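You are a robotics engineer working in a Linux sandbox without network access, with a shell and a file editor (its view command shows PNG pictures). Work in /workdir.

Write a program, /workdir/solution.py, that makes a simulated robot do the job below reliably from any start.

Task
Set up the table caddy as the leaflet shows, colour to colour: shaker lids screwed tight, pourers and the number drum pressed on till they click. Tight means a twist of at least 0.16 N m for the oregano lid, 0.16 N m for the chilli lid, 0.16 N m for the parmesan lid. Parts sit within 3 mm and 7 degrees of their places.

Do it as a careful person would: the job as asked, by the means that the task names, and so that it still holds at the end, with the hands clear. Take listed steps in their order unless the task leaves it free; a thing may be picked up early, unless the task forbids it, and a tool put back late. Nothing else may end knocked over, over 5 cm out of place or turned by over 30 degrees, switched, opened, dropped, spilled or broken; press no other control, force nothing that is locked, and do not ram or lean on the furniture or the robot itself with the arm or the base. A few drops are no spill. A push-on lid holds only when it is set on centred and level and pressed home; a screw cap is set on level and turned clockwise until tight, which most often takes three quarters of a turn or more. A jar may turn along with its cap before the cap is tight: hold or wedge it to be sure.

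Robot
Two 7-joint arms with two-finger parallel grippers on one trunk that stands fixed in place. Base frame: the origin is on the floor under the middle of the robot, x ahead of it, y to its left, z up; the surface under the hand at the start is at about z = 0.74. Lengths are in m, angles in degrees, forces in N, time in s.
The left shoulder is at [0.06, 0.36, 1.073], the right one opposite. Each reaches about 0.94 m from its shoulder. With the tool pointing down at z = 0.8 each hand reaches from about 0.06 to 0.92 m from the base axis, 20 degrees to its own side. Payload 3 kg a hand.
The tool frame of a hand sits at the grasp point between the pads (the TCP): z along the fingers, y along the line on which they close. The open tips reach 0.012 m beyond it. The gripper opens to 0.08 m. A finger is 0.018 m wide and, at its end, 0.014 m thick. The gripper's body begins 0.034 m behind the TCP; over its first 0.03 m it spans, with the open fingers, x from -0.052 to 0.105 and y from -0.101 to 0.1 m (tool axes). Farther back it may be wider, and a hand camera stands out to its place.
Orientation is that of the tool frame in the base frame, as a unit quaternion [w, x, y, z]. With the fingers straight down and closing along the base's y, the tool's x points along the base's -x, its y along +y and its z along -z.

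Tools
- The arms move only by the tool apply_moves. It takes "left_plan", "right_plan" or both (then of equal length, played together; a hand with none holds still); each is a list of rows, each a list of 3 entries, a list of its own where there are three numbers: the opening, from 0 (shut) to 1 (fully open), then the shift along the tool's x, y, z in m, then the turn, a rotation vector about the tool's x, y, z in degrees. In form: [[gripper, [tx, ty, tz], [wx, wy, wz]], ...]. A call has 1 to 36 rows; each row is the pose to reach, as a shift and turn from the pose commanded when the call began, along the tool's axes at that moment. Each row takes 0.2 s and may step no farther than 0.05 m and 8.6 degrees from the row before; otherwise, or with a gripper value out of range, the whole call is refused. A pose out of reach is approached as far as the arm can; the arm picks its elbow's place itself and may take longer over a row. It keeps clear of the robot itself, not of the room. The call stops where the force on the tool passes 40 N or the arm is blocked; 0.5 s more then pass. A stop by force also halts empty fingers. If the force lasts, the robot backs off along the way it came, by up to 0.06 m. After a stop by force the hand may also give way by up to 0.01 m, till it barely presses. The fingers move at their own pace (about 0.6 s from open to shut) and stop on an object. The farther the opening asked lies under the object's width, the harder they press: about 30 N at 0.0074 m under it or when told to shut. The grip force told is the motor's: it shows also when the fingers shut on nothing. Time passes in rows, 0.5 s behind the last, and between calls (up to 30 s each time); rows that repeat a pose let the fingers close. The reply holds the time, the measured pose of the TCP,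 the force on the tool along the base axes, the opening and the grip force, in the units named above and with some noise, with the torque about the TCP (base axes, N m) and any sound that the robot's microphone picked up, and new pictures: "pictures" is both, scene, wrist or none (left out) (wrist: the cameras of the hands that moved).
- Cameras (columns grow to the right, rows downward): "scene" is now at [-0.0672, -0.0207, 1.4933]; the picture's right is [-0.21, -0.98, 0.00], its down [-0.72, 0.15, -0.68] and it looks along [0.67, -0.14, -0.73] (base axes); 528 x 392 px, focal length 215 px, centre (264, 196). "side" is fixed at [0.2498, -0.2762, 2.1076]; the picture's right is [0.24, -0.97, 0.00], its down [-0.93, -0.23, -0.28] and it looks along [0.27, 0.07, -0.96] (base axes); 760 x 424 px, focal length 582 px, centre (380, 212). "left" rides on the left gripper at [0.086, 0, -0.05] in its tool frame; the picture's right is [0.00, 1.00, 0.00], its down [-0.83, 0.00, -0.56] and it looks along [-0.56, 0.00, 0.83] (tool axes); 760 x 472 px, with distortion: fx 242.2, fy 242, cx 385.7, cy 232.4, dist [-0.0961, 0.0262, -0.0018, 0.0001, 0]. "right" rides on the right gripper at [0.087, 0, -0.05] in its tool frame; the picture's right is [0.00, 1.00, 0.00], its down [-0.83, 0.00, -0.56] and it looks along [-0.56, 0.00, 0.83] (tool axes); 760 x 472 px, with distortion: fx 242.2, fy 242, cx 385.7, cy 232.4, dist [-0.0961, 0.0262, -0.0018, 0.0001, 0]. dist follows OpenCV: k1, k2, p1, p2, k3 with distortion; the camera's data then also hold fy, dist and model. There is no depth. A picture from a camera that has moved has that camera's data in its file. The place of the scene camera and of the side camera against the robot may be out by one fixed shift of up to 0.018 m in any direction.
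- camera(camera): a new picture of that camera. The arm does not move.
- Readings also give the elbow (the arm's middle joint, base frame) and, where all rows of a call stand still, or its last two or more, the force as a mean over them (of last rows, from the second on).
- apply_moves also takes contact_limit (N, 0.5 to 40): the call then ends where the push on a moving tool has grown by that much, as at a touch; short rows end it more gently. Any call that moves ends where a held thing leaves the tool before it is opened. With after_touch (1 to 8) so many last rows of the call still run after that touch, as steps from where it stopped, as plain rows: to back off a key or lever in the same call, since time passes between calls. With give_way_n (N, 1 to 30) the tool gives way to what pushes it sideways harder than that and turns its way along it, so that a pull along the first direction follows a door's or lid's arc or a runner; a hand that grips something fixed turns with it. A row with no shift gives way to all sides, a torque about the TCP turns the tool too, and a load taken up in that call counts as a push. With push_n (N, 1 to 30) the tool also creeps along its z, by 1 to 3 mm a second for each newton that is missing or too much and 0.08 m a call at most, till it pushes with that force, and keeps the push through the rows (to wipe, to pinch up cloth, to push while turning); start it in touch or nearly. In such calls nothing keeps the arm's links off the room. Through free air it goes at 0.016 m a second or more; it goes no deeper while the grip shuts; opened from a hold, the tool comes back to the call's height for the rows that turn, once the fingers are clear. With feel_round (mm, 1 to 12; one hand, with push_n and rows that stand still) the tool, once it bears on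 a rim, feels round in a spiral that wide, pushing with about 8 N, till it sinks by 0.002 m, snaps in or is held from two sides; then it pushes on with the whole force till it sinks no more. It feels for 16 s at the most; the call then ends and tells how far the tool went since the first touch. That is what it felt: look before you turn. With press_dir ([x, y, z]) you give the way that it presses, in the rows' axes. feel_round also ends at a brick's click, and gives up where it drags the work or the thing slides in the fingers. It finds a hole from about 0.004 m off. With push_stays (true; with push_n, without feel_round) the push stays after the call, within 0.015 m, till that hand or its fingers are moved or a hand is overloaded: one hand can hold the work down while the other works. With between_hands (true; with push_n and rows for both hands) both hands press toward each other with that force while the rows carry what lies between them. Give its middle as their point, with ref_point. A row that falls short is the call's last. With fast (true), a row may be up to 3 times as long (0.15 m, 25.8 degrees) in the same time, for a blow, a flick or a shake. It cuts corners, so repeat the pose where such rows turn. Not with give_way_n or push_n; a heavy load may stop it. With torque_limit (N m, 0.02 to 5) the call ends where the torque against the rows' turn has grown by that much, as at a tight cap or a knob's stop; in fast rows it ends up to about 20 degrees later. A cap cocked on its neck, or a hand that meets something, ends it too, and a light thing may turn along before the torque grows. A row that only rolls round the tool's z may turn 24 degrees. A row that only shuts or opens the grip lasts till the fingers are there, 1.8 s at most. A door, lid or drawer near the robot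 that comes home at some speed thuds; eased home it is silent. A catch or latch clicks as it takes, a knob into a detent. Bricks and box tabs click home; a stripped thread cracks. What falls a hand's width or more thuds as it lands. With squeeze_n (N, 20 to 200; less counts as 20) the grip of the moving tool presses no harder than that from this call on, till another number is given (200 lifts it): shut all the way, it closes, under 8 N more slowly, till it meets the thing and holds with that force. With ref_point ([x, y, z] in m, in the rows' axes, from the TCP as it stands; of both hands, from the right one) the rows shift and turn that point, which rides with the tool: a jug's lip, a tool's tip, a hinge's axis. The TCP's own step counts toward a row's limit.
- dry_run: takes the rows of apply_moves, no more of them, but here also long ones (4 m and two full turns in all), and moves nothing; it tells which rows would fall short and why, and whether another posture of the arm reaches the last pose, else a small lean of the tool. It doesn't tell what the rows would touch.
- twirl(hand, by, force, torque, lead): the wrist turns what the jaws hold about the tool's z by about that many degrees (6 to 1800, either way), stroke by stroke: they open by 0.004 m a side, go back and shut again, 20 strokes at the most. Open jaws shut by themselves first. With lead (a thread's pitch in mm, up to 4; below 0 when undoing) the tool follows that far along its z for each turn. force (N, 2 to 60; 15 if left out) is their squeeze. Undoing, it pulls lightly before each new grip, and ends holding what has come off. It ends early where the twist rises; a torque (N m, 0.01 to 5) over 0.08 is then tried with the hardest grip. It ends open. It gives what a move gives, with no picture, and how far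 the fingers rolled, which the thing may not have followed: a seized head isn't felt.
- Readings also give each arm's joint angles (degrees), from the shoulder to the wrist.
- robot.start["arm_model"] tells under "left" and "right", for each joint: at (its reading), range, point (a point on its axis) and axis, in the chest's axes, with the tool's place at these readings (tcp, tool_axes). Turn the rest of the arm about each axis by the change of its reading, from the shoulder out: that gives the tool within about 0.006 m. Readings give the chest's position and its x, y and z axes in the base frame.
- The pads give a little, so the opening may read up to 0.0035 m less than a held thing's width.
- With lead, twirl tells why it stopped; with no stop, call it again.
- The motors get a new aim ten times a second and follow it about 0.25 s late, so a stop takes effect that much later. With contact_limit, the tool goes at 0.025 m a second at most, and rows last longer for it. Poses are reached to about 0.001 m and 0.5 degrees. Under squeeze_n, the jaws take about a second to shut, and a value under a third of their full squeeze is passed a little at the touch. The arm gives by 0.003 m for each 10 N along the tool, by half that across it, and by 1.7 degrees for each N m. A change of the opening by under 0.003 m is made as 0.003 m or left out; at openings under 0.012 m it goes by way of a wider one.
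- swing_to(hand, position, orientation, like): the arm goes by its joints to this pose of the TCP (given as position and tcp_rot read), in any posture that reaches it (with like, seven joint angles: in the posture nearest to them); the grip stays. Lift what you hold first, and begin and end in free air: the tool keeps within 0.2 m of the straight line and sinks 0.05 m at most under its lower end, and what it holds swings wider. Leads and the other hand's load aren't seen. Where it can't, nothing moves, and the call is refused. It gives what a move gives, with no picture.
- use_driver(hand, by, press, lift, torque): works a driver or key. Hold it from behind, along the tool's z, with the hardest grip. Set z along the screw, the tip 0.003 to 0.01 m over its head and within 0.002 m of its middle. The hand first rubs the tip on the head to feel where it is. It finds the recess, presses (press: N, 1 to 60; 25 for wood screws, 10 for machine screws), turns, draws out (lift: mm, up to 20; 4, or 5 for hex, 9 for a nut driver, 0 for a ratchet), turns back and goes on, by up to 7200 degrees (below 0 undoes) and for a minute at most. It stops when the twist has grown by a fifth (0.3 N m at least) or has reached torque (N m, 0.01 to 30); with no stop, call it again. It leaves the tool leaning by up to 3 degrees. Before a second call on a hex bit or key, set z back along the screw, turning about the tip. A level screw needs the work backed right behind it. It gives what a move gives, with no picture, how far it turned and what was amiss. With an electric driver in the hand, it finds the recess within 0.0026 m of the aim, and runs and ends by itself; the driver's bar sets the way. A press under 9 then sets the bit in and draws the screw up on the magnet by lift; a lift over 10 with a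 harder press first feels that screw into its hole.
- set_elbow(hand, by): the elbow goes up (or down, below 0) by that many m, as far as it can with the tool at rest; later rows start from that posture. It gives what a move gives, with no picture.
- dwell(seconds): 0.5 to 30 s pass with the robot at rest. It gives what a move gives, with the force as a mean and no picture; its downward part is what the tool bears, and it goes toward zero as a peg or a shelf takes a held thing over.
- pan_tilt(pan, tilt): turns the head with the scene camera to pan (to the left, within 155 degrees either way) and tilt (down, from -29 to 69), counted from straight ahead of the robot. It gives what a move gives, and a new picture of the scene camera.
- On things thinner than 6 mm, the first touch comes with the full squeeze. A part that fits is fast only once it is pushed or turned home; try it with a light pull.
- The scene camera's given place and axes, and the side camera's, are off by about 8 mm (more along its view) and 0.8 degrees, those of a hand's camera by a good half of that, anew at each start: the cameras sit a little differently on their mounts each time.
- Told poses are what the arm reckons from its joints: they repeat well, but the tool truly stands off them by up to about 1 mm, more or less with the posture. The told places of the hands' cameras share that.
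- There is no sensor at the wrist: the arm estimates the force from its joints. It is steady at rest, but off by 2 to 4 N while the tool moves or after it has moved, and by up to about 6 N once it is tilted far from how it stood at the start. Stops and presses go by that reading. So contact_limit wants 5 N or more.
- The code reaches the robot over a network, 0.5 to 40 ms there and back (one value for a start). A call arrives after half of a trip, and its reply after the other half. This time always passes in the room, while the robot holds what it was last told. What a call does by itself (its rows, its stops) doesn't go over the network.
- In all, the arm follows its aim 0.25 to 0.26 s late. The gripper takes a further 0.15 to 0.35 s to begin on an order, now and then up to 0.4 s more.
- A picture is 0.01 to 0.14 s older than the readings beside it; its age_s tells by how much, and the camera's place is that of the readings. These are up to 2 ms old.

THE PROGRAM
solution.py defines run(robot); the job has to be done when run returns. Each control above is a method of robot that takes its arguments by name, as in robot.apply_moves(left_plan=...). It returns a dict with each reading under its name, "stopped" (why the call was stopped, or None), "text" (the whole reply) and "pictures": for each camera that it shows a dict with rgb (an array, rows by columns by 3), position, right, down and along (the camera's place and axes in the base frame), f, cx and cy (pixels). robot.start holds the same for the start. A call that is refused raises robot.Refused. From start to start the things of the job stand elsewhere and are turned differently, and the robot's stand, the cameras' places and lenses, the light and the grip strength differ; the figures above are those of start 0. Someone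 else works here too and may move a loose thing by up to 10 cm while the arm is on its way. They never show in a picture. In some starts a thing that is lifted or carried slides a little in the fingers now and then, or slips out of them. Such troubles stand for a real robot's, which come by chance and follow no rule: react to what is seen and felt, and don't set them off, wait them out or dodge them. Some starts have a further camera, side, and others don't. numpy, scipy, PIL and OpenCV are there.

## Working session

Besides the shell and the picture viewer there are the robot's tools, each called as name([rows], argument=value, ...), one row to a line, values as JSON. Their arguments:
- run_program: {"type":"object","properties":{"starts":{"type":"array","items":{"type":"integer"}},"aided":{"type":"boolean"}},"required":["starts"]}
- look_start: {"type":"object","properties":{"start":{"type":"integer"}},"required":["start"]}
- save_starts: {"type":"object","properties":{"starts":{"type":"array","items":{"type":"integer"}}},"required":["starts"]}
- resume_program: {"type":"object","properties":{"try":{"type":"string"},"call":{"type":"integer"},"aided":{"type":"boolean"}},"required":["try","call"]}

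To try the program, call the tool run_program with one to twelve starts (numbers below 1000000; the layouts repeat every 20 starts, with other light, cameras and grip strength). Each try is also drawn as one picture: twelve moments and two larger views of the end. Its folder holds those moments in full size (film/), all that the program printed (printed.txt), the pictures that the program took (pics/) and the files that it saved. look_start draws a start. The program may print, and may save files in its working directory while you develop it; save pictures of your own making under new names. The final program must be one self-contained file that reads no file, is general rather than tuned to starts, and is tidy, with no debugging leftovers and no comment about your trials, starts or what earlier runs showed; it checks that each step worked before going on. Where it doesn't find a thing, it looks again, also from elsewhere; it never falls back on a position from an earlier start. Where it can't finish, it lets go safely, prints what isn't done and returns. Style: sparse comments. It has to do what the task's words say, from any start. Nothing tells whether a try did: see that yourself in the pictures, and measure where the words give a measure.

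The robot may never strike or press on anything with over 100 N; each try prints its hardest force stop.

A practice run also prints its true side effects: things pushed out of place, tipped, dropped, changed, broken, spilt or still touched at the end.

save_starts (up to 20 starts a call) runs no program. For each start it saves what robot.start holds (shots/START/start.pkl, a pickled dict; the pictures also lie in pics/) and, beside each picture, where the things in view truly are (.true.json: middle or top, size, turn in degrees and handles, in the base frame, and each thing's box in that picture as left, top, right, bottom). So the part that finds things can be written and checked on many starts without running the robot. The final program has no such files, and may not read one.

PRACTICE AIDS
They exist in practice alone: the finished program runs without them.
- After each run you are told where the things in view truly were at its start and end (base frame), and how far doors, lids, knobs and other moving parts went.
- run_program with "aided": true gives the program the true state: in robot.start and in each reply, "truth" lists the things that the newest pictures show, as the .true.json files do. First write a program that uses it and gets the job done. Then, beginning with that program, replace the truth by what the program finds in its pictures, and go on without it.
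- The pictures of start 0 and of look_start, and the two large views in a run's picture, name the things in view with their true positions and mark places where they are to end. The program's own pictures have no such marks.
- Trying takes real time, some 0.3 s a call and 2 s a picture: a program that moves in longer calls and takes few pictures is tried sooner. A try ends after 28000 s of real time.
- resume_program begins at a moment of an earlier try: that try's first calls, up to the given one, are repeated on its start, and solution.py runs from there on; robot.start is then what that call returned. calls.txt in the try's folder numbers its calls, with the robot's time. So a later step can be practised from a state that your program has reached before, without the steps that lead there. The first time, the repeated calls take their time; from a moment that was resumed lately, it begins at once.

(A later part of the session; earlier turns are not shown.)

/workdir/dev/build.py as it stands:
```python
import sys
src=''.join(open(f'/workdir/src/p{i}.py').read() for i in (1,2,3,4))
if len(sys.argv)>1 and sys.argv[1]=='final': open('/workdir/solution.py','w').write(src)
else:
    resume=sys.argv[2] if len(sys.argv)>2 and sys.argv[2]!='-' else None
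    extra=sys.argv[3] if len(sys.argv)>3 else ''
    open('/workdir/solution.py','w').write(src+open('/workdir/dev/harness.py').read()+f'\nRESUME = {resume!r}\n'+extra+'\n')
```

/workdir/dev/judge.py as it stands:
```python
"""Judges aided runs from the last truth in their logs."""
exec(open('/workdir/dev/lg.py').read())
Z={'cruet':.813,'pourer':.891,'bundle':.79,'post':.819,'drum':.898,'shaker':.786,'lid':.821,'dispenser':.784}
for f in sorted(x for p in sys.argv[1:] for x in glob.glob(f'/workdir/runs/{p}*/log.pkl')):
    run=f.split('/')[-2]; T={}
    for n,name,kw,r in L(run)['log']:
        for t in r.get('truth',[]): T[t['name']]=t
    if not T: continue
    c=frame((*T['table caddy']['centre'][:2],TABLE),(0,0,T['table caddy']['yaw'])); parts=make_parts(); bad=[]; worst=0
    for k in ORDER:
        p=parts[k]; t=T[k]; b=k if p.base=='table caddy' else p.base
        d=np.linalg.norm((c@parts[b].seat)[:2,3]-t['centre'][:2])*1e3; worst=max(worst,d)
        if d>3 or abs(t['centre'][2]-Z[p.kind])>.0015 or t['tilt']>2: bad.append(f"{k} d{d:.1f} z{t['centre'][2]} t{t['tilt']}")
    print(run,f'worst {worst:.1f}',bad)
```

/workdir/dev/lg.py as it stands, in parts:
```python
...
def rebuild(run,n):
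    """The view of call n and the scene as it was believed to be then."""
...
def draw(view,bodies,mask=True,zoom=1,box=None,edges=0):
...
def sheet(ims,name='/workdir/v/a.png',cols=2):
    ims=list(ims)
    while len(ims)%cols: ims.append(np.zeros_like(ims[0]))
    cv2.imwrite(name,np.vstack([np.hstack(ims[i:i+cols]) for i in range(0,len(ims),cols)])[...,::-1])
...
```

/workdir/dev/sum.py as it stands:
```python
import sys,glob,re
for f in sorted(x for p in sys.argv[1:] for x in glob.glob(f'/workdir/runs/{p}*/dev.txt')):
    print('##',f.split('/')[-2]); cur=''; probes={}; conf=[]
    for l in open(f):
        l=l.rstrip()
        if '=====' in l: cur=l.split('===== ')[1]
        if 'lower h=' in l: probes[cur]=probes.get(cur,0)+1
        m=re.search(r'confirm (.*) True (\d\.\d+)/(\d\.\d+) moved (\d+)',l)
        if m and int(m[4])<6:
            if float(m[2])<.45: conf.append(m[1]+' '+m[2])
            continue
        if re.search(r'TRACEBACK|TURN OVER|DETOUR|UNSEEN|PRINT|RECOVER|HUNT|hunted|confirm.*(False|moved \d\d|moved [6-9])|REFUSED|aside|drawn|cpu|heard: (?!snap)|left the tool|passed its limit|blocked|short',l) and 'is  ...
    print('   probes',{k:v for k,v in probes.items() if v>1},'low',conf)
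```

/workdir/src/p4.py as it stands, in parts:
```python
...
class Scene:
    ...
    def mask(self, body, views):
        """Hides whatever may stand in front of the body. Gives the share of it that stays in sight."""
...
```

run_program(starts=[122,123,124,125,126,127,128,129,130,131,132,133], aided=true)

```text
start 122: the program ran to its end; ended at 693 s after 500 calls; force stops 0; side effects: none; picture: runs/033_start122/film.png
truly, at the start (base frame, m): table caddy middle [0.596, -0.037, 0.753], turned 111.0 degrees; oil cruet middle [0.791, 0.073, 0.805], turned -140.0 degrees; vinegar cruet middle [0.46, -0.314, 0.805], turned -82.0 degrees; oregano shaker middle [0.48, 0.235, 0.778], turned 19.0 degrees; chilli shaker middle [0.563, 0.248, 0.778], turned 159.0 degrees; parmesan shaker middle [0.366, -0.037, 0.778], turned 132.0 degrees; toothpick dispenser middle [0.604, -0.246, 0.776], turned 169.0 degrees; napkin bundle middle [0.628, -0.38, 0.782], turned -91.0 degrees; number post middle [0.428, 0.022, 0.75], turned 95.0 degrees; oil pourer middle [0.71, 0.298, 0.755], turned 130.0 degrees; vinegar pourer middle [0.721, -0.369, 0.755], turned 3.0 degrees; oregano lid middle [0.674, -0.28, 0.748], turned -71.0 degrees; chilli lid middle [0.534, -0.381, 0.748], turned -142.0 degrees; parmesan lid middle [0.421, -0.133, 0.748], turned 27.0 degrees; number drum middle [0.443, 0.365, 0.76], turned 67.0 degrees
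truly, at the end (base frame, m): table caddy middle [0.6, -0.037, 0.753], turned 111.0 degrees; oil cruet middle [0.591, -0.145, 0.813], turned -168.0 degrees; vinegar cruet middle [0.519, 0.036, 0.813], turned -81.0 degrees; oregano shaker middle [0.679, -0.111, 0.786], turned -47.0 degrees; chilli shaker middle [0.656, -0.05, 0.786], turned 154.0 degrees; parmesan shaker middle [0.633, 0.011, 0.786], turned 163.0 degrees; toothpick dispenser middle [0.609, 0.072, 0.784], turned -119.0 degrees; napkin bundle middle [0.546, -0.058, 0.79], turned -68.0 degrees; number post middle [0.594, -0.04, 0.819], turned -159.0 degrees; oil pourer middle [0.591, -0.145, 0.891], turned 80.0 degrees; vinegar pourer middle [0.519, 0.036, 0.891], turned -18.0 degrees; oregano lid middle [0.679, -0.111, 0.821], turned 63.0 degrees; chilli lid middle [0.656, -0.05, 0.821], turned -7.0 degrees; parmesan lid middle [0.633, 0.011, 0.821], turned 138.0 degrees; number drum middle [0.594, -0.04, 0.898], turned 39.0 degrees
The caddy is set up.

start 123: the program ran to its end; ended at 715 s after 492 calls; force stops 0; side effects: none; picture: runs/033_start123/film.png
truly, at the start (base frame, m): table caddy middle [0.694, 0.0, 0.753], turned -87.0 degrees; oil cruet middle [0.84, 0.263, 0.805], turned -175.0 degrees; vinegar cruet middle [0.845, -0.048, 0.805], turned 82.0 degrees; oregano shaker middle [0.905, 0.171, 0.778], turned 34.0 degrees; chilli shaker middle [0.564, 0.338, 0.778], turned -138.0 degrees; parmesan shaker middle [0.547, 0.126, 0.778], turned -172.0 degrees; toothpick dispenser middle [0.561, -0.051, 0.776], turned -52.0 degrees; napkin bundle middle [0.864, -0.451, 0.782], turned 151.0 degrees; number post middle [0.489, -0.072, 0.75], turned 85.0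 degrees; oil pourer middle [0.545, 0.197, 0.755], turned 141.0 degrees; vinegar pourer middle [0.714, -0.322, 0.755], turned 123.0 degrees; oregano lid middle [0.523, -0.432, 0.748], turned -170.0 degrees; chilli lid middle [0.662, -0.197, 0.748], turned 127.0 degrees; parmesan lid middle [0.747, -0.232, 0.748], turned -22.0 degrees; number drum middle [0.664, 0.186, 0.76], turned 140.0 degrees
truly, at the end (base frame, m): table caddy middle [0.697, 0.0, 0.753], turned -87.0 degrees; oil cruet middle [0.74, 0.1, 0.813], turned 168.0 degrees; vinegar cruet middle [0.75, -0.095, 0.813], turned 85.0 degrees; oregano shaker middle [0.643, 0.096, 0.786], turned -37.0 degrees; chilli shaker middle [0.647, 0.032, 0.786], turned 110.0 degrees; parmesan shaker middle [0.65, -0.035, 0.786], turned 101.0 degrees; toothpick dispenser middle [0.653, -0.1, 0.784], turned -59.0 degrees; napkin bundle middle [0.752, 0.003, 0.79], turned 93.0 degrees; number post middle [0.703, 0.0, 0.819], turned 3.0 degrees; oil pourer middle [0.74, 0.1, 0.891], turned -107.0 degrees; vinegar pourer middle [0.75, -0.095, 0.891], turned -77.0 degrees; oregano lid middle [0.643, 0.096, 0.821], turned -11.0 degrees; chilli lid middle [0.647, 0.032, 0.821], turned -134.0 degrees; parmesan lid middle [0.65, -0.035, 0.821], turned 101.0 degrees; number drum middle [0.703, 0.0, 0.898], turned 122.0 degrees
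The caddy is set up.

start 124: the program ran to its end; ended at 741 s after 503 calls; force stops 0; side effects: none; picture: runs/033_start124/film.png
truly, at the start (base frame, m): table caddy middle [0.589, -0.005, 0.753], turned 93.0 degrees; oil cruet middle [0.585, 0.243, 0.805], turned -132.0 degrees; vinegar cruet middle [0.457, -0.401, 0.805], turned 163.0 degrees; oregano shaker middle [0.406, 0.064, 0.778], turned -74.0 degrees; chilli shaker middle [0.392, 0.137, 0.778], turned 161.0 degrees; parmesan shaker middle [0.397, 0.212, 0.778], turned -14.0 degrees; toothpick dispenser middle [0.701, -0.332, 0.776], turned 164.0 degrees; napkin bundle middle [0.527, -0.504, 0.782], turned -22.0 degrees; number post middle [0.358, -0.068, 0.75], turned 106.0 degrees; oil pourer middle [0.496, 0.19, 0.755], turned 59.0 degrees; vinegar pourer middle [0.574, -0.352, 0.755], turned -41.0 degrees; oregano lid middle [0.371, -0.224, 0.748], turned -71.0 degrees; chilli lid middle [0.455, -0.277, 0.748], turned -35.0 degrees; parmesan lid middle [0.371, -0.348, 0.748], turned -2.0 degrees; number drum middle [0.296, 0.209, 0.76], turned -32.0 degrees; leaflet middle [0.85, -0.075, 0.873], turned -82.0 degrees
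truly, at the end (base frame, m): table caddy middle [0.593, -0.005, 0.753], turned 93.0 degrees; oil cruet middle [0.55, -0.104, 0.813], turned -169.0 degrees; vinegar cruet middle [0.54, 0.09, 0.813], turned 176.0 degrees; oregano shaker middle [0.646, -0.1, 0.786], turned -110.0 degrees; chilli shaker middle [0.642, -0.034, 0.786], turned 125.0 degrees; parmesan shaker middle [0.64, 0.031, 0.786], turned -18.0 degrees; toothpick dispenser middle [0.637, 0.096, 0.784], turned -143.0 degrees; napkin bundle middle [0.538, -0.007, 0.79], turned 93.0 degrees; number post middle [0.587, -0.005, 0.819], turned -177.0 degrees; oil pourer middle [0.55, -0.104, 0.891], turned 82.0 degrees; vinegar pourer middle [0.54, 0.09, 0.891], turned -47.0 degrees; oregano lid middle [0.646, -0.1, 0.821], turned 64.0 degrees; chilli lid middle [0.642, -0.034, 0.821], turned 89.0 degrees; parmesan lid middle [0.64, 0.031, 0.821], turned 154.0 degrees; number drum middle [0.587, -0.005, 0.898], turned -70.0 degrees
The caddy is set up.

start 125: the program ran to its end; ended at 759 s after 514 calls; force stops 0; side effects: none; picture: runs/033_start125/film.png
truly, at the start (base frame, m): table caddy middle [0.6, -0.1, 0.753], turned -90.0 degrees; oil cruet middle [0.411, 0.092, 0.805], turned 127.0 degrees; vinegar cruet middle [0.738, -0.119, 0.805], turned 178.0 degrees; oregano shaker middle [0.608, 0.201, 0.778], turned -86.0 degrees; chilli shaker middle [0.69, 0.121, 0.778], turned -55.0 degrees; parmesan shaker middle [0.479, 0.237, 0.778], turned -146.0 degrees; toothpick dispenser middle [0.445, -0.213, 0.776], turned -156.0 degrees; napkin bundle middle [0.564, -0.374, 0.782], turned 123.0 degrees; number post middle [0.469, -0.068, 0.75], turned 99.0 degrees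; oil pourer middle [0.612, 0.096, 0.755], turned 50.0 degrees; vinegar pourer middle [0.464, -0.396, 0.755], turned 157.0 degrees; oregano lid middle [0.727, -0.378, 0.748], turned -16.0 degrees; chilli lid middle [0.828, -0.453, 0.748], turned 55.0 degrees; parmesan lid middle [0.73, -0.302, 0.748], turned 13.0 degrees; number drum middle [0.407, -0.021, 0.76], turned 101.0 degrees
truly, at the end (base frame, m): table caddy middle [0.602, -0.101, 0.753], turned -90.0 degrees; oil cruet middle [0.651, -0.003, 0.813], turned 107.0 degrees; vinegar cruet middle [0.65, -0.2, 0.813], turned 168.0 degrees; oregano shaker middle [0.554, -0.002, 0.786], turned 172.0 degrees; chilli shaker middle [0.555, -0.068, 0.786], turned 175.0 degrees; parmesan shaker middle [0.555, -0.134, 0.786], turned 95.0 degrees; toothpick dispenser middle [0.554, -0.2, 0.784], turned 154.0 degrees; napkin bundle middle [0.659, -0.102, 0.79], turned 89.0 degrees; number post middle [0.608, -0.101, 0.819], turned 0.0 degrees; oil pourer middle [0.651, -0.003, 0.891], turned 70.0 degrees; vinegar pourer middle [0.65, -0.2, 0.891], turned -90.0 degrees; oregano lid middle [0.554, -0.002, 0.821], turned 92.0 degrees; chilli lid middle [0.555, -0.068, 0.821], turned 75.0 degrees; parmesan lid middle [0.555, -0.134, 0.821], turned 94.0 degrees; number drum middle [0.608, -0.101, 0.898], turned 81.0 degrees
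The caddy is set up.

start 126: the program ran to its end; ended at 761 s after 526 calls; force stops 2, the hardest at 40 N; side effects: none; picture: runs/033_start126/film.png
truly, at the start (base frame, m): table caddy middle [0.577, -0.11, 0.753], turned -96.0 degrees; oil cruet middle [0.665, 0.246, 0.805], turned -68.0 degrees; vinegar cruet middle [0.516, -0.439, 0.805], turned -122.0 degrees; oregano shaker middle [0.494, 0.096, 0.778], turned 163.0 degrees; chilli shaker middle [0.478, 0.234, 0.778], turned 81.0 degrees; parmesan shaker middle [0.399, 0.161, 0.778], turned 26.0 degrees; toothpick dispenser middle [0.628, -0.337, 0.776], turned -148.0 degrees; napkin bundle middle [0.702, -0.388, 0.782], turned 104.0 degrees; number post middle [0.405, -0.068, 0.75], turned 87.0 degrees; oil pourer middle [0.644, 0.083, 0.755], turned 122.0 degrees; vinegar pourer middle [0.457, -0.355, 0.755], turned -76.0 degrees; oregano lid middle [0.379, -0.332, 0.748], turned -31.0 degrees; chilli lid middle [0.404, -0.455, 0.748], turned 65.0 degrees; parmesan lid middle [0.336, -0.186, 0.748], turned 92.0 degrees; number drum middle [0.409, -0.221, 0.76], turned 160.0 degrees; leaflet middle [0.878, 0.019, 0.873], turned -95.0 degrees
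truly, at the end (base frame, m): table caddy middle [0.58, -0.109, 0.753], turned -96.0 degrees; oil cruet middle [0.638, -0.018, 0.813], turned -85.0 degrees; vinegar cruet middle [0.618, -0.212, 0.813], turned -98.0 degrees; oregano shaker middle [0.541, -0.006, 0.786], turned 73.0 degrees; chilli shaker middle [0.535, -0.07, 0.786], turned 66.0 degrees; parmesan shaker middle [0.529, -0.136, 0.786], turned -98.0 degrees; toothpick dispenser middle [0.522, -0.202, 0.784], turned -134.0 degrees; napkin bundle middle [0.636, -0.115, 0.79], turned 84.0 degrees; number post middle [0.586, -0.11, 0.819], turned -6.0 degrees; oil pourer middle [0.638, -0.018, 0.891], turned -47.0 degrees; vinegar pourer middle [0.618, -0.212, 0.891], turned -106.0 degrees; oregano lid middle [0.541, -0.006, 0.821], turned 108.0 degrees; chilli lid middle [0.535, -0.07, 0.821], turned -21.0 degrees; parmesan lid middle [0.529, -0.136, 0.821], turned 37.0 degrees; number drum middle [0.586, -0.11, 0.898], turned 173.0 degrees
chilli shaker: it slipped
The caddy is set up.

start 127: the program ran to its end; ended at 679 s after 480 calls; force stops 0; side effects: none; picture: runs/033_start127/film.png
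truly, at the start (base frame, m): table caddy middle [0.666, -0.04, 0.753], turned -90.0 degrees; oil cruet middle [0.671, 0.193, 0.805], turned 138.0 degrees; vinegar cruet middle [0.819, -0.145, 0.805], turned -149.0 degrees; oregano shaker middle [0.783, 0.349, 0.778], turned -129.0 degrees; chilli shaker middle [0.584, 0.231, 0.778], turned 132.0 degrees; parmesan shaker middle [0.572, 0.142, 0.778], turned 19.0 degrees; toothpick dispenser middle [0.525, -0.195, 0.776], turned 87.0 degrees; napkin bundle middle [0.782, -0.284, 0.782], turned -49.0 degrees; number post middle [0.535, -0.025, 0.75], turned 107.0 degrees; oil pourer middle [0.641, 0.356, 0.755], turned 89.0 degrees; vinegar pourer middle [0.476, -0.264, 0.755], turned 103.0 degrees; oregano lid middle [0.585, -0.401, 0.748], turned 13.0 degrees; chilli lid middle [0.413, 0.024, 0.748], turned 95.0 degrees; parmesan lid middle [0.682, -0.263, 0.748], turned 175.0 degrees; number drum middle [0.485, 0.253, 0.76], turned -16.0 degrees; leaflet middle [0.995, -0.029, 0.873], turned -93.0 degrees
truly, at the end (base frame, m): table caddy middle [0.668, -0.039, 0.753], turned -90.0 degrees; oil cruet middle [0.717, 0.058, 0.813], turned 138.0 degrees; vinegar cruet middle [0.717, -0.137, 0.813], turned -150.0 degrees; oregano shaker middle [0.62, 0.06, 0.786], turned 149.0 degrees; chilli shaker middle [0.621, -0.007, 0.786], turned 33.0 degrees; parmesan shaker middle [0.62, -0.071, 0.786], turned -63.0 degrees; toothpick dispenser middle [0.621, -0.137, 0.784], turned 97.0 degrees; napkin bundle middle [0.725, -0.039, 0.79], turned -90.0 degrees; number post middle [0.675, -0.039, 0.819], turned 0.0 degrees; oil pourer middle [0.717, 0.058, 0.891], turned 90.0 degrees; vinegar pourer middle [0.717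, -0.137, 0.891], turned -110.0 degrees; oregano lid middle [0.62, 0.06, 0.821], turned 158.0 degrees; chilli lid middle [0.621, -0.007, 0.821], turned -104.0 degrees; parmesan lid middle [0.62, -0.071, 0.821], turned -57.0 degrees; number drum middle [0.675, -0.039, 0.898], turned -46.0 degrees
The caddy is set up.

start 128: the program ran to its end; ended at 730 s after 517 calls; force stops 0; side effects: none; picture: runs/033_start128/film.png
truly, at the start (base frame, m): table caddy middle [0.55, -0.05, 0.753], turned -90.0 degrees; oil cruet middle [0.575, 0.179, 0.805], turned -174.0 degrees; vinegar cruet middle [0.694, 0.019, 0.805], turned -126.0 degrees; oregano shaker middle [0.334, 0.264, 0.778], turned 30.0 degrees; chilli shaker middle [0.667, 0.267, 0.778], turned -26.0 degrees; parmesan shaker middle [0.413, -0.221, 0.778], turned 51.0 degrees; toothpick dispenser middle [0.6, -0.399, 0.776], turned -131.0 degrees; napkin bundle middle [0.492, -0.311, 0.782], turned -166.0 degrees; number post middle [0.396, -0.004, 0.75], turned 83.0 degrees; oil pourer middle [0.453, 0.136, 0.755], turned -147.0 degrees; vinegar pourer middle [0.533, -0.228, 0.755], turned 172.0 degrees; oregano lid middle [0.332, -0.34, 0.748], turned 170.0 degrees; chilli lid middle [0.344, -0.129, 0.748], turned -123.0 degrees; parmesan lid middle [0.688, -0.141, 0.748], turned -133.0 degrees; number drum middle [0.586, 0.263, 0.76], turned 68.0 degrees; leaflet middle [0.881, -0.049, 0.873], turned -83.0 degrees
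truly, at the end (base frame, m): table caddy middle [0.552, -0.051, 0.753], turned -90.0 degrees; oil cruet middle [0.6, 0.046, 0.813], turned -180.0 degrees; vinegar cruet middle [0.6, -0.15, 0.813], turned -135.0 degrees; oregano shaker middle [0.504, 0.048, 0.786], turned -125.0 degrees; chilli shaker middle [0.505, -0.019, 0.786], turned -122.0 degrees; parmesan shaker middle [0.504, -0.084, 0.786], turned 34.0 degrees; toothpick dispenser middle [0.505, -0.15, 0.784], turned -101.0 degrees; napkin bundle middle [0.608, -0.051, 0.79], turned -90.0 degrees; number post middle [0.558, -0.052, 0.819], turned 0.0 degrees; oil pourer middle [0.6, 0.046, 0.891], turned -69.0 degrees; vinegar pourer middle [0.6, -0.15, 0.891], turned 50.0 degrees; oregano lid middle [0.504, 0.048, 0.821], turned -34.0 degrees; chilli lid middle [0.505, -0.019, 0.821], turned 21.0 degrees; parmesan lid middle [0.504, -0.084, 0.821], turned -105.0 degrees; number drum middle [0.558, -0.052, 0.898], turned 38.0 degrees
The caddy is set up.

start 129: the program ran to its end; ended at 790 s after 579 calls; force stops 0; side effects: none; picture: runs/033_start129/film.png
truly, at the start (base frame, m): table caddy middle [0.674, 0.044, 0.753], turned -178.0 degrees; oil cruet middle [0.729, 0.208, 0.805], turned 73.0 degrees; vinegar cruet middle [0.819, -0.145, 0.805], turned -151.0 degrees; oregano shaker middle [0.466, -0.054, 0.778], turned -110.0 degrees; chilli shaker middle [0.677, 0.442, 0.778], turned -51.0 degrees; parmesan shaker middle [0.562, 0.295, 0.778], turned 33.0 degrees; toothpick dispenser middle [0.736, -0.152, 0.776], turned -113.0 degrees; napkin bundle middle [0.681, -0.135, 0.782], turned -87.0 degrees; number post middle [0.465, 0.097, 0.75], turned 74.0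 degrees; oil pourer middle [0.484, 0.236, 0.755], turned -114.0 degrees; vinegar pourer middle [0.504, -0.224, 0.755], turned 119.0 degrees; oregano lid middle [0.458, -0.142, 0.748], turned 68.0 degrees; chilli lid middle [0.733, -0.233, 0.748], turned -18.0 degrees; parmesan lid middle [0.659, -0.233, 0.748], turned -180.0 degrees; number drum middle [0.445, 0.339, 0.76], turned 41.0 degrees
truly, at the end (base frame, m): table caddy middle [0.678, 0.043, 0.753], turned -178.0 degrees; oil cruet middle [0.779, -0.003, 0.813], turned 75.0 degrees; vinegar cruet middle [0.582, -0.008, 0.813], turned -129.0 degrees; oregano shaker middle [0.775, 0.094, 0.786], turned -100.0 degrees; chilli shaker middle [0.71, 0.092, 0.786], turned -159.0 degrees; parmesan shaker middle [0.644, 0.09, 0.786], turned -17.0 degrees; toothpick dispenser middle [0.579, 0.088, 0.784], turned -91.0 degrees; napkin bundle middle [0.679, -0.013, 0.79], turned 2.0 degrees; number post middle [0.679, 0.036, 0.819], turned -88.0 degrees; oil pourer middle [0.779, -0.003, 0.891], turned 92.0 degrees; vinegar pourer middle [0.582, -0.008, 0.891], turned -72.0 degrees; oregano lid middle [0.775, 0.094, 0.821], turned -87.0 degrees; chilli lid middle [0.71, 0.092, 0.821], turned -137.0 degrees; parmesan lid middle [0.644, 0.09, 0.821], turned -123.0 degrees; number drum middle [0.679, 0.036, 0.898], turned -135.0 degrees
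number drum: the left arm was held up: stopped in row 4 (left hand): the held thing left the tool; the commanded pose is now the measured one
oregano shaker: it slipped
The caddy is set up.

start 130: the program ran to its end; ended at 749 s after 514 calls; force stops 0; side effects: none; picture: runs/033_start130/film.png
truly, at the start (base frame, m): table caddy middle [0.661, 0.035, 0.753], turned -107.0 degrees; oil cruet middle [0.804, 0.417, 0.805], turned 160.0 degrees; vinegar cruet middle [0.746, -0.203, 0.805], turned 148.0 degrees; oregano shaker middle [0.458, -0.091, 0.778], turned -115.0 degrees; chilli shaker middle [0.585, 0.295, 0.778], turned -44.0 degrees; parmesan shaker middle [0.743, 0.239, 0.778], turned 98.0 degrees; toothpick dispenser middle [0.73, -0.326, 0.776], turned 108.0 degrees; napkin bundle middle [0.622, -0.208, 0.782], turned 82.0 degrees; number post middle [0.497, 0.154, 0.75], turned 74.0 degrees; oil pourer middle [0.666, 0.401, 0.755], turned -96.0 degrees; vinegar pourer middle [0.559, -0.315, 0.755], turned -46.0 degrees; oregano lid middle [0.482, -0.243, 0.748], turned -168.0 degrees; chilli lid middle [0.369, -0.195, 0.748], turned 11.0 degrees; parmesan lid middle [0.41, 0.18, 0.748], turned 44.0 degrees; number drum middle [0.502, 0.341, 0.76], turned -130.0 degrees
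truly, at the end (base frame, m): table caddy middle [0.664, 0.037, 0.753], turned -107.0 degrees; oil cruet middle [0.74, 0.116, 0.813], turned 133.0 degrees; vinegar cruet middle [0.682, -0.071, 0.813], turned 160.0 degrees; oregano shaker middle [0.648, 0.145, 0.786], turned -169.0 degrees; chilli shaker middle [0.628, 0.083, 0.786], turned -80.0 degrees; parmesan shaker middle [0.608, 0.02, 0.786], turned 46.0 degrees; toothpick dispenser middle [0.589, -0.043, 0.784], turned 140.0 degrees; napkin bundle middle [0.717, 0.02, 0.79], turned 73.0 degrees; number post middle [0.67, 0.035, 0.819], turned -17.0 degrees; oil pourer middle [0.74, 0.116, 0.891], turned 62.0 degrees; vinegar pourer middle [0.682, -0.071, 0.891], turned -56.0 degrees; oregano lid middle [0.648, 0.145, 0.821], turned -31.0 degrees; chilli lid middle [0.628, 0.083, 0.821], turned -175.0 degrees; parmesan lid middle [0.608, 0.02, 0.821], turned 101.0 degrees; number drum middle [0.67, 0.035, 0.898], turned -157.0 degrees
The caddy is set up.

start 131: the program ran to its end; ended at 880 s after 600 calls; force stops 0; side effects: none; picture: runs/033_start131/film.png
truly, at the start (base frame, m): table caddy middle [0.701, 0.047, 0.753], turned 85.0 degrees; oil cruet middle [0.863, 0.11, 0.805], turned 59.0 degrees; vinegar cruet middle [0.715, -0.28, 0.805], turned 161.0 degrees; oregano shaker middle [0.647, 0.388, 0.778], turned 109.0 degrees; chilli shaker middle [0.464, 0.305, 0.778], turned 123.0 degrees; parmesan shaker middle [0.779, 0.402, 0.778], turned 175.0 degrees; toothpick dispenser middle [0.569, -0.107, 0.776], turned -79.0 degrees; napkin bundle middle [0.577, -0.207, 0.782], turned 71.0 degrees; number post middle [0.506, 0.105, 0.75], turned 71.0 degrees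; oil pourer middle [0.673, 0.255, 0.755], turned 79.0 degrees; vinegar pourer middle [0.527, -0.345, 0.755], turned 124.0 degrees; oregano lid middle [0.858, -0.062, 0.748], turned 168.0 degrees; chilli lid middle [0.763, -0.156, 0.748], turned 125.0 degrees; parmesan lid middle [0.508, -0.024, 0.748], turned 140.0 degrees; number drum middle [0.562, 0.3, 0.76], turned 66.0 degrees
truly, at the end (base frame, m): table caddy middle [0.662, 0.048, 0.753], turned 73.0 degrees; oil cruet middle [0.589, -0.033, 0.813], turned 42.0 degrees; vinegar cruet middle [0.645, 0.156, 0.813], turned -168.0 degrees; oregano shaker middle [0.68, -0.059, 0.786], turned 30.0 degrees; chilli shaker middle [0.699, 0.004, 0.786], turned 100.0 degrees; parmesan shaker middle [0.719, 0.066, 0.786], turned 97.0 degrees; toothpick dispenser middle [0.736, 0.128, 0.784], turned 94.0 degrees; napkin bundle middle [0.609, 0.065, 0.79], turned 73.0 degrees; number post middle [0.657, 0.05, 0.819], turned 73.0 degrees; oil pourer middle [0.589, -0.033, 0.891], turned -145.0 degrees; vinegar pourer middle [0.645, 0.156, 0.891], turned -66.0 degrees; oregano lid middle [0.68, -0.059, 0.821], turned 39.0 degrees; chilli lid middle [0.699, 0.004, 0.821], turned -58.0 degrees; parmesan lid middle [0.719, 0.066, 0.821], turned 162.0 degrees; number drum middle [0.657, 0.05, 0.898], turned 50.0 degrees
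table caddy: the right arm was held up: stopped in row 4 (right hand): the held thing left the tool; the commanded pose is now the measured one
vinegar cruet: the right arm was held up: stopped in row 3 (right hand): the held thing left the tool; the commanded pose is now the measured one
The caddy is set up.

start 132: the program ran to its end; ended at 718 s after 500 calls; force stops 0; side effects: none; picture: runs/033_start132/film.png
truly, at the start (base frame, m): table caddy middle [0.55, 0.05, 0.753], turned -90.0 degrees; oil cruet middle [0.746, 0.278, 0.805], turned 28.0 degrees; vinegar cruet middle [0.712, -0.073, 0.805], turned -147.0 degrees; oregano shaker middle [0.539, 0.25, 0.778], turned -113.0 degrees; chilli shaker middle [0.69, 0.191, 0.778], turned 108.0 degrees; parmesan shaker middle [0.711, 0.051, 0.778], turned 24.0 degrees; toothpick dispenser middle [0.414, -0.146, 0.776], turned -14.0 degrees; napkin bundle middle [0.503, -0.165, 0.782], turned 77.0 degrees; number post middle [0.38, 0.128, 0.75], turned 69.0 degrees; oil pourer middle [0.548, 0.387, 0.755], turned 176.0 degrees; vinegar pourer middle [0.711, -0.153, 0.755], turned -135.0 degrees; oregano lid middle [0.656, -0.328, 0.748], turned -99.0 degrees; chilli lid middle [0.349, -0.246, 0.748], turned 133.0 degrees; parmesan lid middle [0.602, -0.172, 0.748], turned -162.0 degrees; number drum middle [0.661, 0.3, 0.76], turned 27.0 degrees; leaflet middle [0.872, -0.002, 0.873], turned -86.0 degrees
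truly, at the end (base frame, m): table caddy middle [0.552, 0.051, 0.753], turned -90.0 degrees; oil cruet middle [0.601, 0.148, 0.813], turned 9.0 degrees; vinegar cruet middle [0.6, -0.048, 0.813], turned -147.0 degrees; oregano shaker middle [0.504, 0.149, 0.786], turned -138.0 degrees; chilli shaker middle [0.503, 0.085, 0.786], turned 144.0 degrees; parmesan shaker middle [0.504, 0.019, 0.786], turned 26.0 degrees; toothpick dispenser middle [0.503, -0.046, 0.784], turned 6.0 degrees; napkin bundle middle [0.608, 0.051, 0.79], turned 90.0 degrees; number post middle [0.558, 0.051, 0.819], turned 0.0 degrees; oil pourer middle [0.601, 0.148, 0.891], turned 80.0 degrees; vinegar pourer middle [0.6, -0.048, 0.891], turned -52.0 degrees; oregano lid middle [0.504, 0.149, 0.821], turned 96.0 degrees; chilli lid middle [0.503, 0.085, 0.821], turned -71.0 degrees; parmesan lid middle [0.504, 0.019, 0.821], turned -39.0 degrees; number drum middle [0.558, 0.051, 0.898], turned -3.0 degrees
The caddy is set up.

start 133: the program ran to its end; ended at 744 s after 505 calls; force stops 1, the hardest at 40 N; side effects: none; picture: runs/033_start133/film.png
truly, at the start (base frame, m): table caddy middle [0.595, -0.018, 0.753], turned -163.0 degrees; oil cruet middle [0.578, 0.208, 0.805], turned -126.0 degrees; vinegar cruet middle [0.354, -0.31, 0.805], turned -106.0 degrees; oregano shaker middle [0.397, 0.33, 0.778], turned 83.0 degrees; chilli shaker middle [0.554, 0.368, 0.778], turned 66.0 degrees; parmesan shaker middle [0.481, 0.203, 0.778], turned 79.0 degrees; toothpick dispenser middle [0.398, -0.057, 0.776], turned 77.0 degrees; napkin bundle middle [0.47, -0.252, 0.782], turned -30.0 degrees; number post middle [0.405, 0.071, 0.75], turned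 91.0 degrees; oil pourer middle [0.666, 0.167, 0.755], turned -128.0 degrees; vinegar pourer middle [0.732, -0.219, 0.755], turned 145.0 degrees; oregano lid middle [0.485, -0.437, 0.748], turned -57.0 degrees; chilli lid middle [0.625, -0.264, 0.748], turned 178.0 degrees; parmesan lid middle [0.378, -0.17, 0.748], turned 175.0 degrees; number drum middle [0.347, 0.145, 0.76], turned -125.0 degrees; leaflet middle [0.895, -0.038, 0.873], turned -91.0 degrees
truly, at the end (base frame, m): table caddy middle [0.598, -0.02, 0.753], turned -164.0 degrees; oil cruet middle [0.706, -0.038, 0.813], turned -150.0 degrees; vinegar cruet middle [0.517, -0.094, 0.813], turned -120.0 degrees; oregano shaker middle [0.679, 0.054, 0.786], turned 95.0 degrees; chilli shaker middle [0.616, 0.036, 0.786], turned -24.0 degrees; parmesan shaker middle [0.553, 0.018, 0.786], turned 94.0 degrees; toothpick dispenser middle [0.49, 0.0, 0.784], turned 94.0 degrees; napkin bundle middle [0.614, -0.073, 0.79], turned 16.0 degrees; number post middle [0.599, -0.025, 0.819], turned -74.0 degrees; oil pourer middle [0.706, -0.038, 0.891], turned 77.0 degrees; vinegar pourer middle [0.517, -0.094, 0.891], turned -25.0 degrees; oregano lid middle [0.679, 0.054, 0.821], turned 158.0 degrees; chilli lid middle [0.616, 0.036, 0.821], turned -42.0 degrees; parmesan lid middle [0.553, 0.018, 0.821], turned 121.0 degrees; number drum middle [0.599, -0.025, 0.898], turned -149.0 degrees
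The caddy is set up.
```

```bash
cd /workdir && python3 dev/build.py final; python3 dev/sum.py 033 | grep -v "cpu\|REFUSED"; python3 dev/judge.py 033; python3 dev/x_twist2.py 033
```

```text
## 033_start122
   [268 348s]    confirm chilli lid True 0.06/0.53 moved 59 [ 3.9 -3.   0. ] tilt 0.0/0
   probes {'number post': 2} low []
## 033_start123
   probes {'oil cruet': 2} low []
## 033_start124
   [34 50s] HUNT parmesan shaker
   [42 80s]  hunted [-0.1 -0.8  0. ] tilt 0.0/0
   probes {} low []
## 033_start125
   [74 114s]  aside chilli shaker
   [95 142s]    confirm number post True 0.47/0.59 moved 7 [ 1.4 -7.5  0. ] tilt 90.0/90
   [163 234s]    confirm number post False 0.21/0.26 moved 0 [ 0.9 -7.2  0. ] tilt 90.0/90
   [163 234s] HUNT number post
   [168 243s]  hunted [ 0.1 -0.7  0. ] tilt 90.0/90
   [175 251s]    confirm number post False 0.28/0.37 moved 0 [ 0.1 -1.1  0. ] tilt 90.0/90
   probes {'oil pourer': 2} low []
## 033_start126
   [197 268s] PRINT chilli shaker: it slipped
   [197 268s] RECOVER
   [200 273s]    > apply_moves stopped in row 4 (left hand): the force on the tool passed its limit at 40 N (the readings are from after the stop); the commanded pose is now the measured one
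   [207 283s] HUNT chilli shaker
   [212 290s]  hunted [ 0.9 -0.5  0. ] tilt 0.0/0
   [343 482s]    > apply_moves stopped in row 4 (right hand): the held thing left the tool; the commanded pose is now the measured one
   [491 725s]    > apply_moves stopped in row 13 (right hand): the force on the tool passed its limit at 40 N (the readings are from after the stop); the commanded pose is now the measured one
   probes {'chilli shaker': 2} low []
## 033_start127
   probes {'number post': 2} low []
## 033_start128
   [97 138s]  aside napkin bundle
   [268 340s]  UNSEEN oregano shaker 1
   probes {'vinegar pourer': 2} low ['oregano shaker 0.40']
## 033_start129
   [169 228s]    confirm number drum True 0.05/0.61 moved 69 [-1.7 -1.7  0. ] tilt 0.0/0
   [172 232s]    confirm number drum True 0.18/0.68 moved 13 [ 1.7 -0.5  0. ] tilt 0.0/0
   [180 240s]    > apply_moves stopped in row 4 (left hand): the held thing left the tool; the commanded pose is now the measured one
   [180 240s] PRINT number drum: the left arm was held up: stopped in row 4 (left hand): the held thing left the tool; the commanded pose is now the measured one
   [180 240s] RECOVER
   [184 245s] HUNT number drum
   [188 251s]  hunted [ 1.3 -0.7 -0. ] tilt 90.0/90
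   [271 347s] PRINT oregano shaker: it slipped
   [271 347s] RECOVER
   [281 359s] HUNT oregano shaker
   [286 366s]  hunted [ 1.4 -0.1  0. ] tilt 0.0/0
   probes {'parmesan shaker': 3, 'oregano shaker': 2, 'parmesan lid': 4} low ['oregano lid 0.43']
## 033_start130
   [96 145s]  aside napkin bundle
   probes {'vinegar pourer': 2} low ['number drum 0.39']
## 033_start131
   [32 47s]  aside number post
   [44 93s]    > apply_moves stopped in row 4 (right hand): the held thing left the tool; the commanded pose is now the measured one
   [44 93s] PRINT table caddy: the right arm was held up: stopped in row 4 (right hand): the held thing left the tool; the commanded pose is now the measured one
   [44 93s] RECOVER
   [50 103s] HUNT number post
   [54 110s]  hunted [0.5 0.6 0. ] tilt 90.0/90
   [54 110s]  aside number post
   [60 128s]    confirm number post True 0.03/0.53 moved 64 [-6.1 -2.4  0. ] tilt 90.0/90
   [60 128s]  aside number post
   [63 136s]    confirm number post True 0.77/0.77 moved 6 [ 0.2 -0.7  0. ] tilt 90.0/90
   [92 180s] drawn [0.9 0.6 0.1] tilt 0.0/0 {'name': 'table caddy', 'centre': [0.658, 0.047, 0.753], 'size': [0.27, 0.168, 0.026], 'yaw': 73.0, 'tilt': 0, 'foot_top_z': [0.74, 0.766], 'n': 92}
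   [123 214s]    > apply_moves stopped in row 3 (right hand): the held thing left the tool; the commanded pose is now the measured one
   [123 214s] PRINT vinegar cruet: the right arm was held up: stopped in row 3 (right hand): the held thing left the tool; the commanded pose is now the measured one
   [123 214s] RECOVER
   [128 221s] HUNT vinegar cruet
   [133 228s]  hunted [ 0.1  0.6 -0. ] tilt 0.0/0
   [204 313s]    confirm number post False 0.29/0.30 moved 0 [0.2 0.2 0. ] tilt 90.0/90
   probes {'number post': 3} low ['vinegar cruet 0.44', 'oregano shaker 0.44']
## 033_start132
   probes {'number post': 2} low []
## 033_start133
   [468 694s]    > apply_moves stopped in row 13 (left hand): the force on the tool passed its limit at 40 N (the readings are from after the stop); the commanded pose is now the measured one
   probes {'number post': 3} low []
033_start122 worst 2.0 []
033_start123 worst 1.6 []
033_start124 worst 1.6 []
033_start125 worst 1.4 []
033_start126 worst 1.6 []
033_start127 worst 1.4 []
033_start128 worst 1.4 []
033_start129 worst 2.0 []
033_start130 worst 1.6 []
033_start131 worst 2.0 []
033_start132 worst 1.4 []
033_start133 worst 1.3 []
36 (array([539, 540, 541]), array([ 6, 26,  4]))
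```

```bash
cd /workdir && python3 dev/lg.py 033_start126 193 203 "chilli shaker" | cut -c1-230; cat > /tmp/t.py <<'EOF'
exec(open('/workdir/dev/lg.py').read().split("if len(sys.argv)>3")[0])
ims=[]
for run,n in (('033_start125',163),('033_start125',175),('033_start131',204),('033_start128',268)):
    v,sc,k=rebuild(run,n); b=sc.bodies['number post' if n!=268 else 'oregano shaker']; sc.mask(b,[v])
    ims.append(draw(v,[b]))
sheet(ims)
EOF
python3 /tmp/t.py
```

```text
193 apply_moves left 1 rows last 0.00 [0. 0. 0.] [ 0. -0.  0.] {} -> [0.478 0.234 0.808] lean 30 head -110 w 0.0426 F [0.4, 1.0, -0.2] q [  11.   17.   -1.  141.   51.   40. -145.] 
        chilli shaker [0.478, 0.234, 0.778] yaw 81.0 tilt 0
194 apply_moves left 2 rows last 0.00 [0. 0. 0.] [ 0. -0.  0.] {} -> [0.478 0.234 0.808] lean 30 head -110 w 0.0426 F [0.4, 1.0, -0.2] q [  11.   17.   -1.  141.   51.   40. -145.] 
        chilli shaker [0.478, 0.234, 0.778] yaw 81.0 tilt 0
195 camera left 
        chilli shaker [0.478, 0.234, 0.778] yaw 81.0 tilt 0
196 apply_moves left 5 rows last 0.00 [-0.1    0.    -0.173] [ 0. -0.  0.] {} -> [0.478 0.235 1.007] lean 30 head -110 w 0.0426 F [0.6, 0.7, -1.7] q [  10.  -10.   -4.  141.   33.   61. -123.] 
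        chilli shaker [0.477, 0.235, 0.977] yaw 81.0 tilt 0
197 swing_to left  -> [ 0.534 -0.072  1.008] lean 30 head -46 w 0.0358 F [1.4, 3.0, -3.1] q [ 40.  11.   3. 126.   6.  13.  -8.] 
        chilli shaker [0.534, -0.072, 0.963] yaw 145.0 tilt 1
198 swing_to left  -> [0.478 0.235 0.978] lean 30 head -110 w 0.0358 F [2.3, 0.8, -1.1] q [  14.   -7.   -7.  142.   34.   57. -125.] 
        chilli shaker [0.478, 0.235, 0.933] yaw 81.0 tilt 0
199 camera left 
        chilli shaker [0.478, 0.235, 0.933] yaw 81.0 tilt 0
200 apply_moves left 4 rows last 0.00 [0.079 0.    0.137] [ 0.  0. -0.] {} -> [0.477 0.233 0.823] lean 30 head -110 w 0.0358 F [1.8, 1.3, -1.4] q [  14.   15.   -4.  142.   50.   41. -144.] stopped in row 4 (left hand): the force 
        chilli shaker [0.477, 0.233, 0.778] yaw 81.0 tilt 0
201 apply_moves left 10 rows last 0.00 [0.012 0.    0.021] [0. 0. 0.] {'contact_limit': 7} -> [0.477 0.233 0.822] lean 30 head -110 w 0.0358 F [1.6, 0.1, -0.1] q [  14.   15.   -4.  142.   50.   41. -144.] stopped in row 3 (left h
        chilli shaker [0.477, 0.233, 0.778] yaw 81.0 tilt 0
202 apply_moves left 1 rows last 0.72 [-0. -0.  0.] [0. 0. 0.] {} -> [0.477 0.233 0.822] lean 30 head -110 w 0.058 F [1.5, 0.4, -0.2] q [  14.   15.   -4.  142.   50.   41. -144.] 
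        chilli shaker [0.477, 0.233, 0.778] yaw 81.0 tilt 0
203 apply_moves left 2 rows last 0.72 [-0.016 -0.    -0.028] [0. 0. 0.] {} -> [0.477 0.233 0.855] lean 30 head -110 w 0.058 F [0.7, 0.5, -1.8] q [  14.   10.   -4.  143.   46.   44. -139.] 
        chilli shaker [0.477, 0.233, 0.778] yaw 81.0 tilt 0
```

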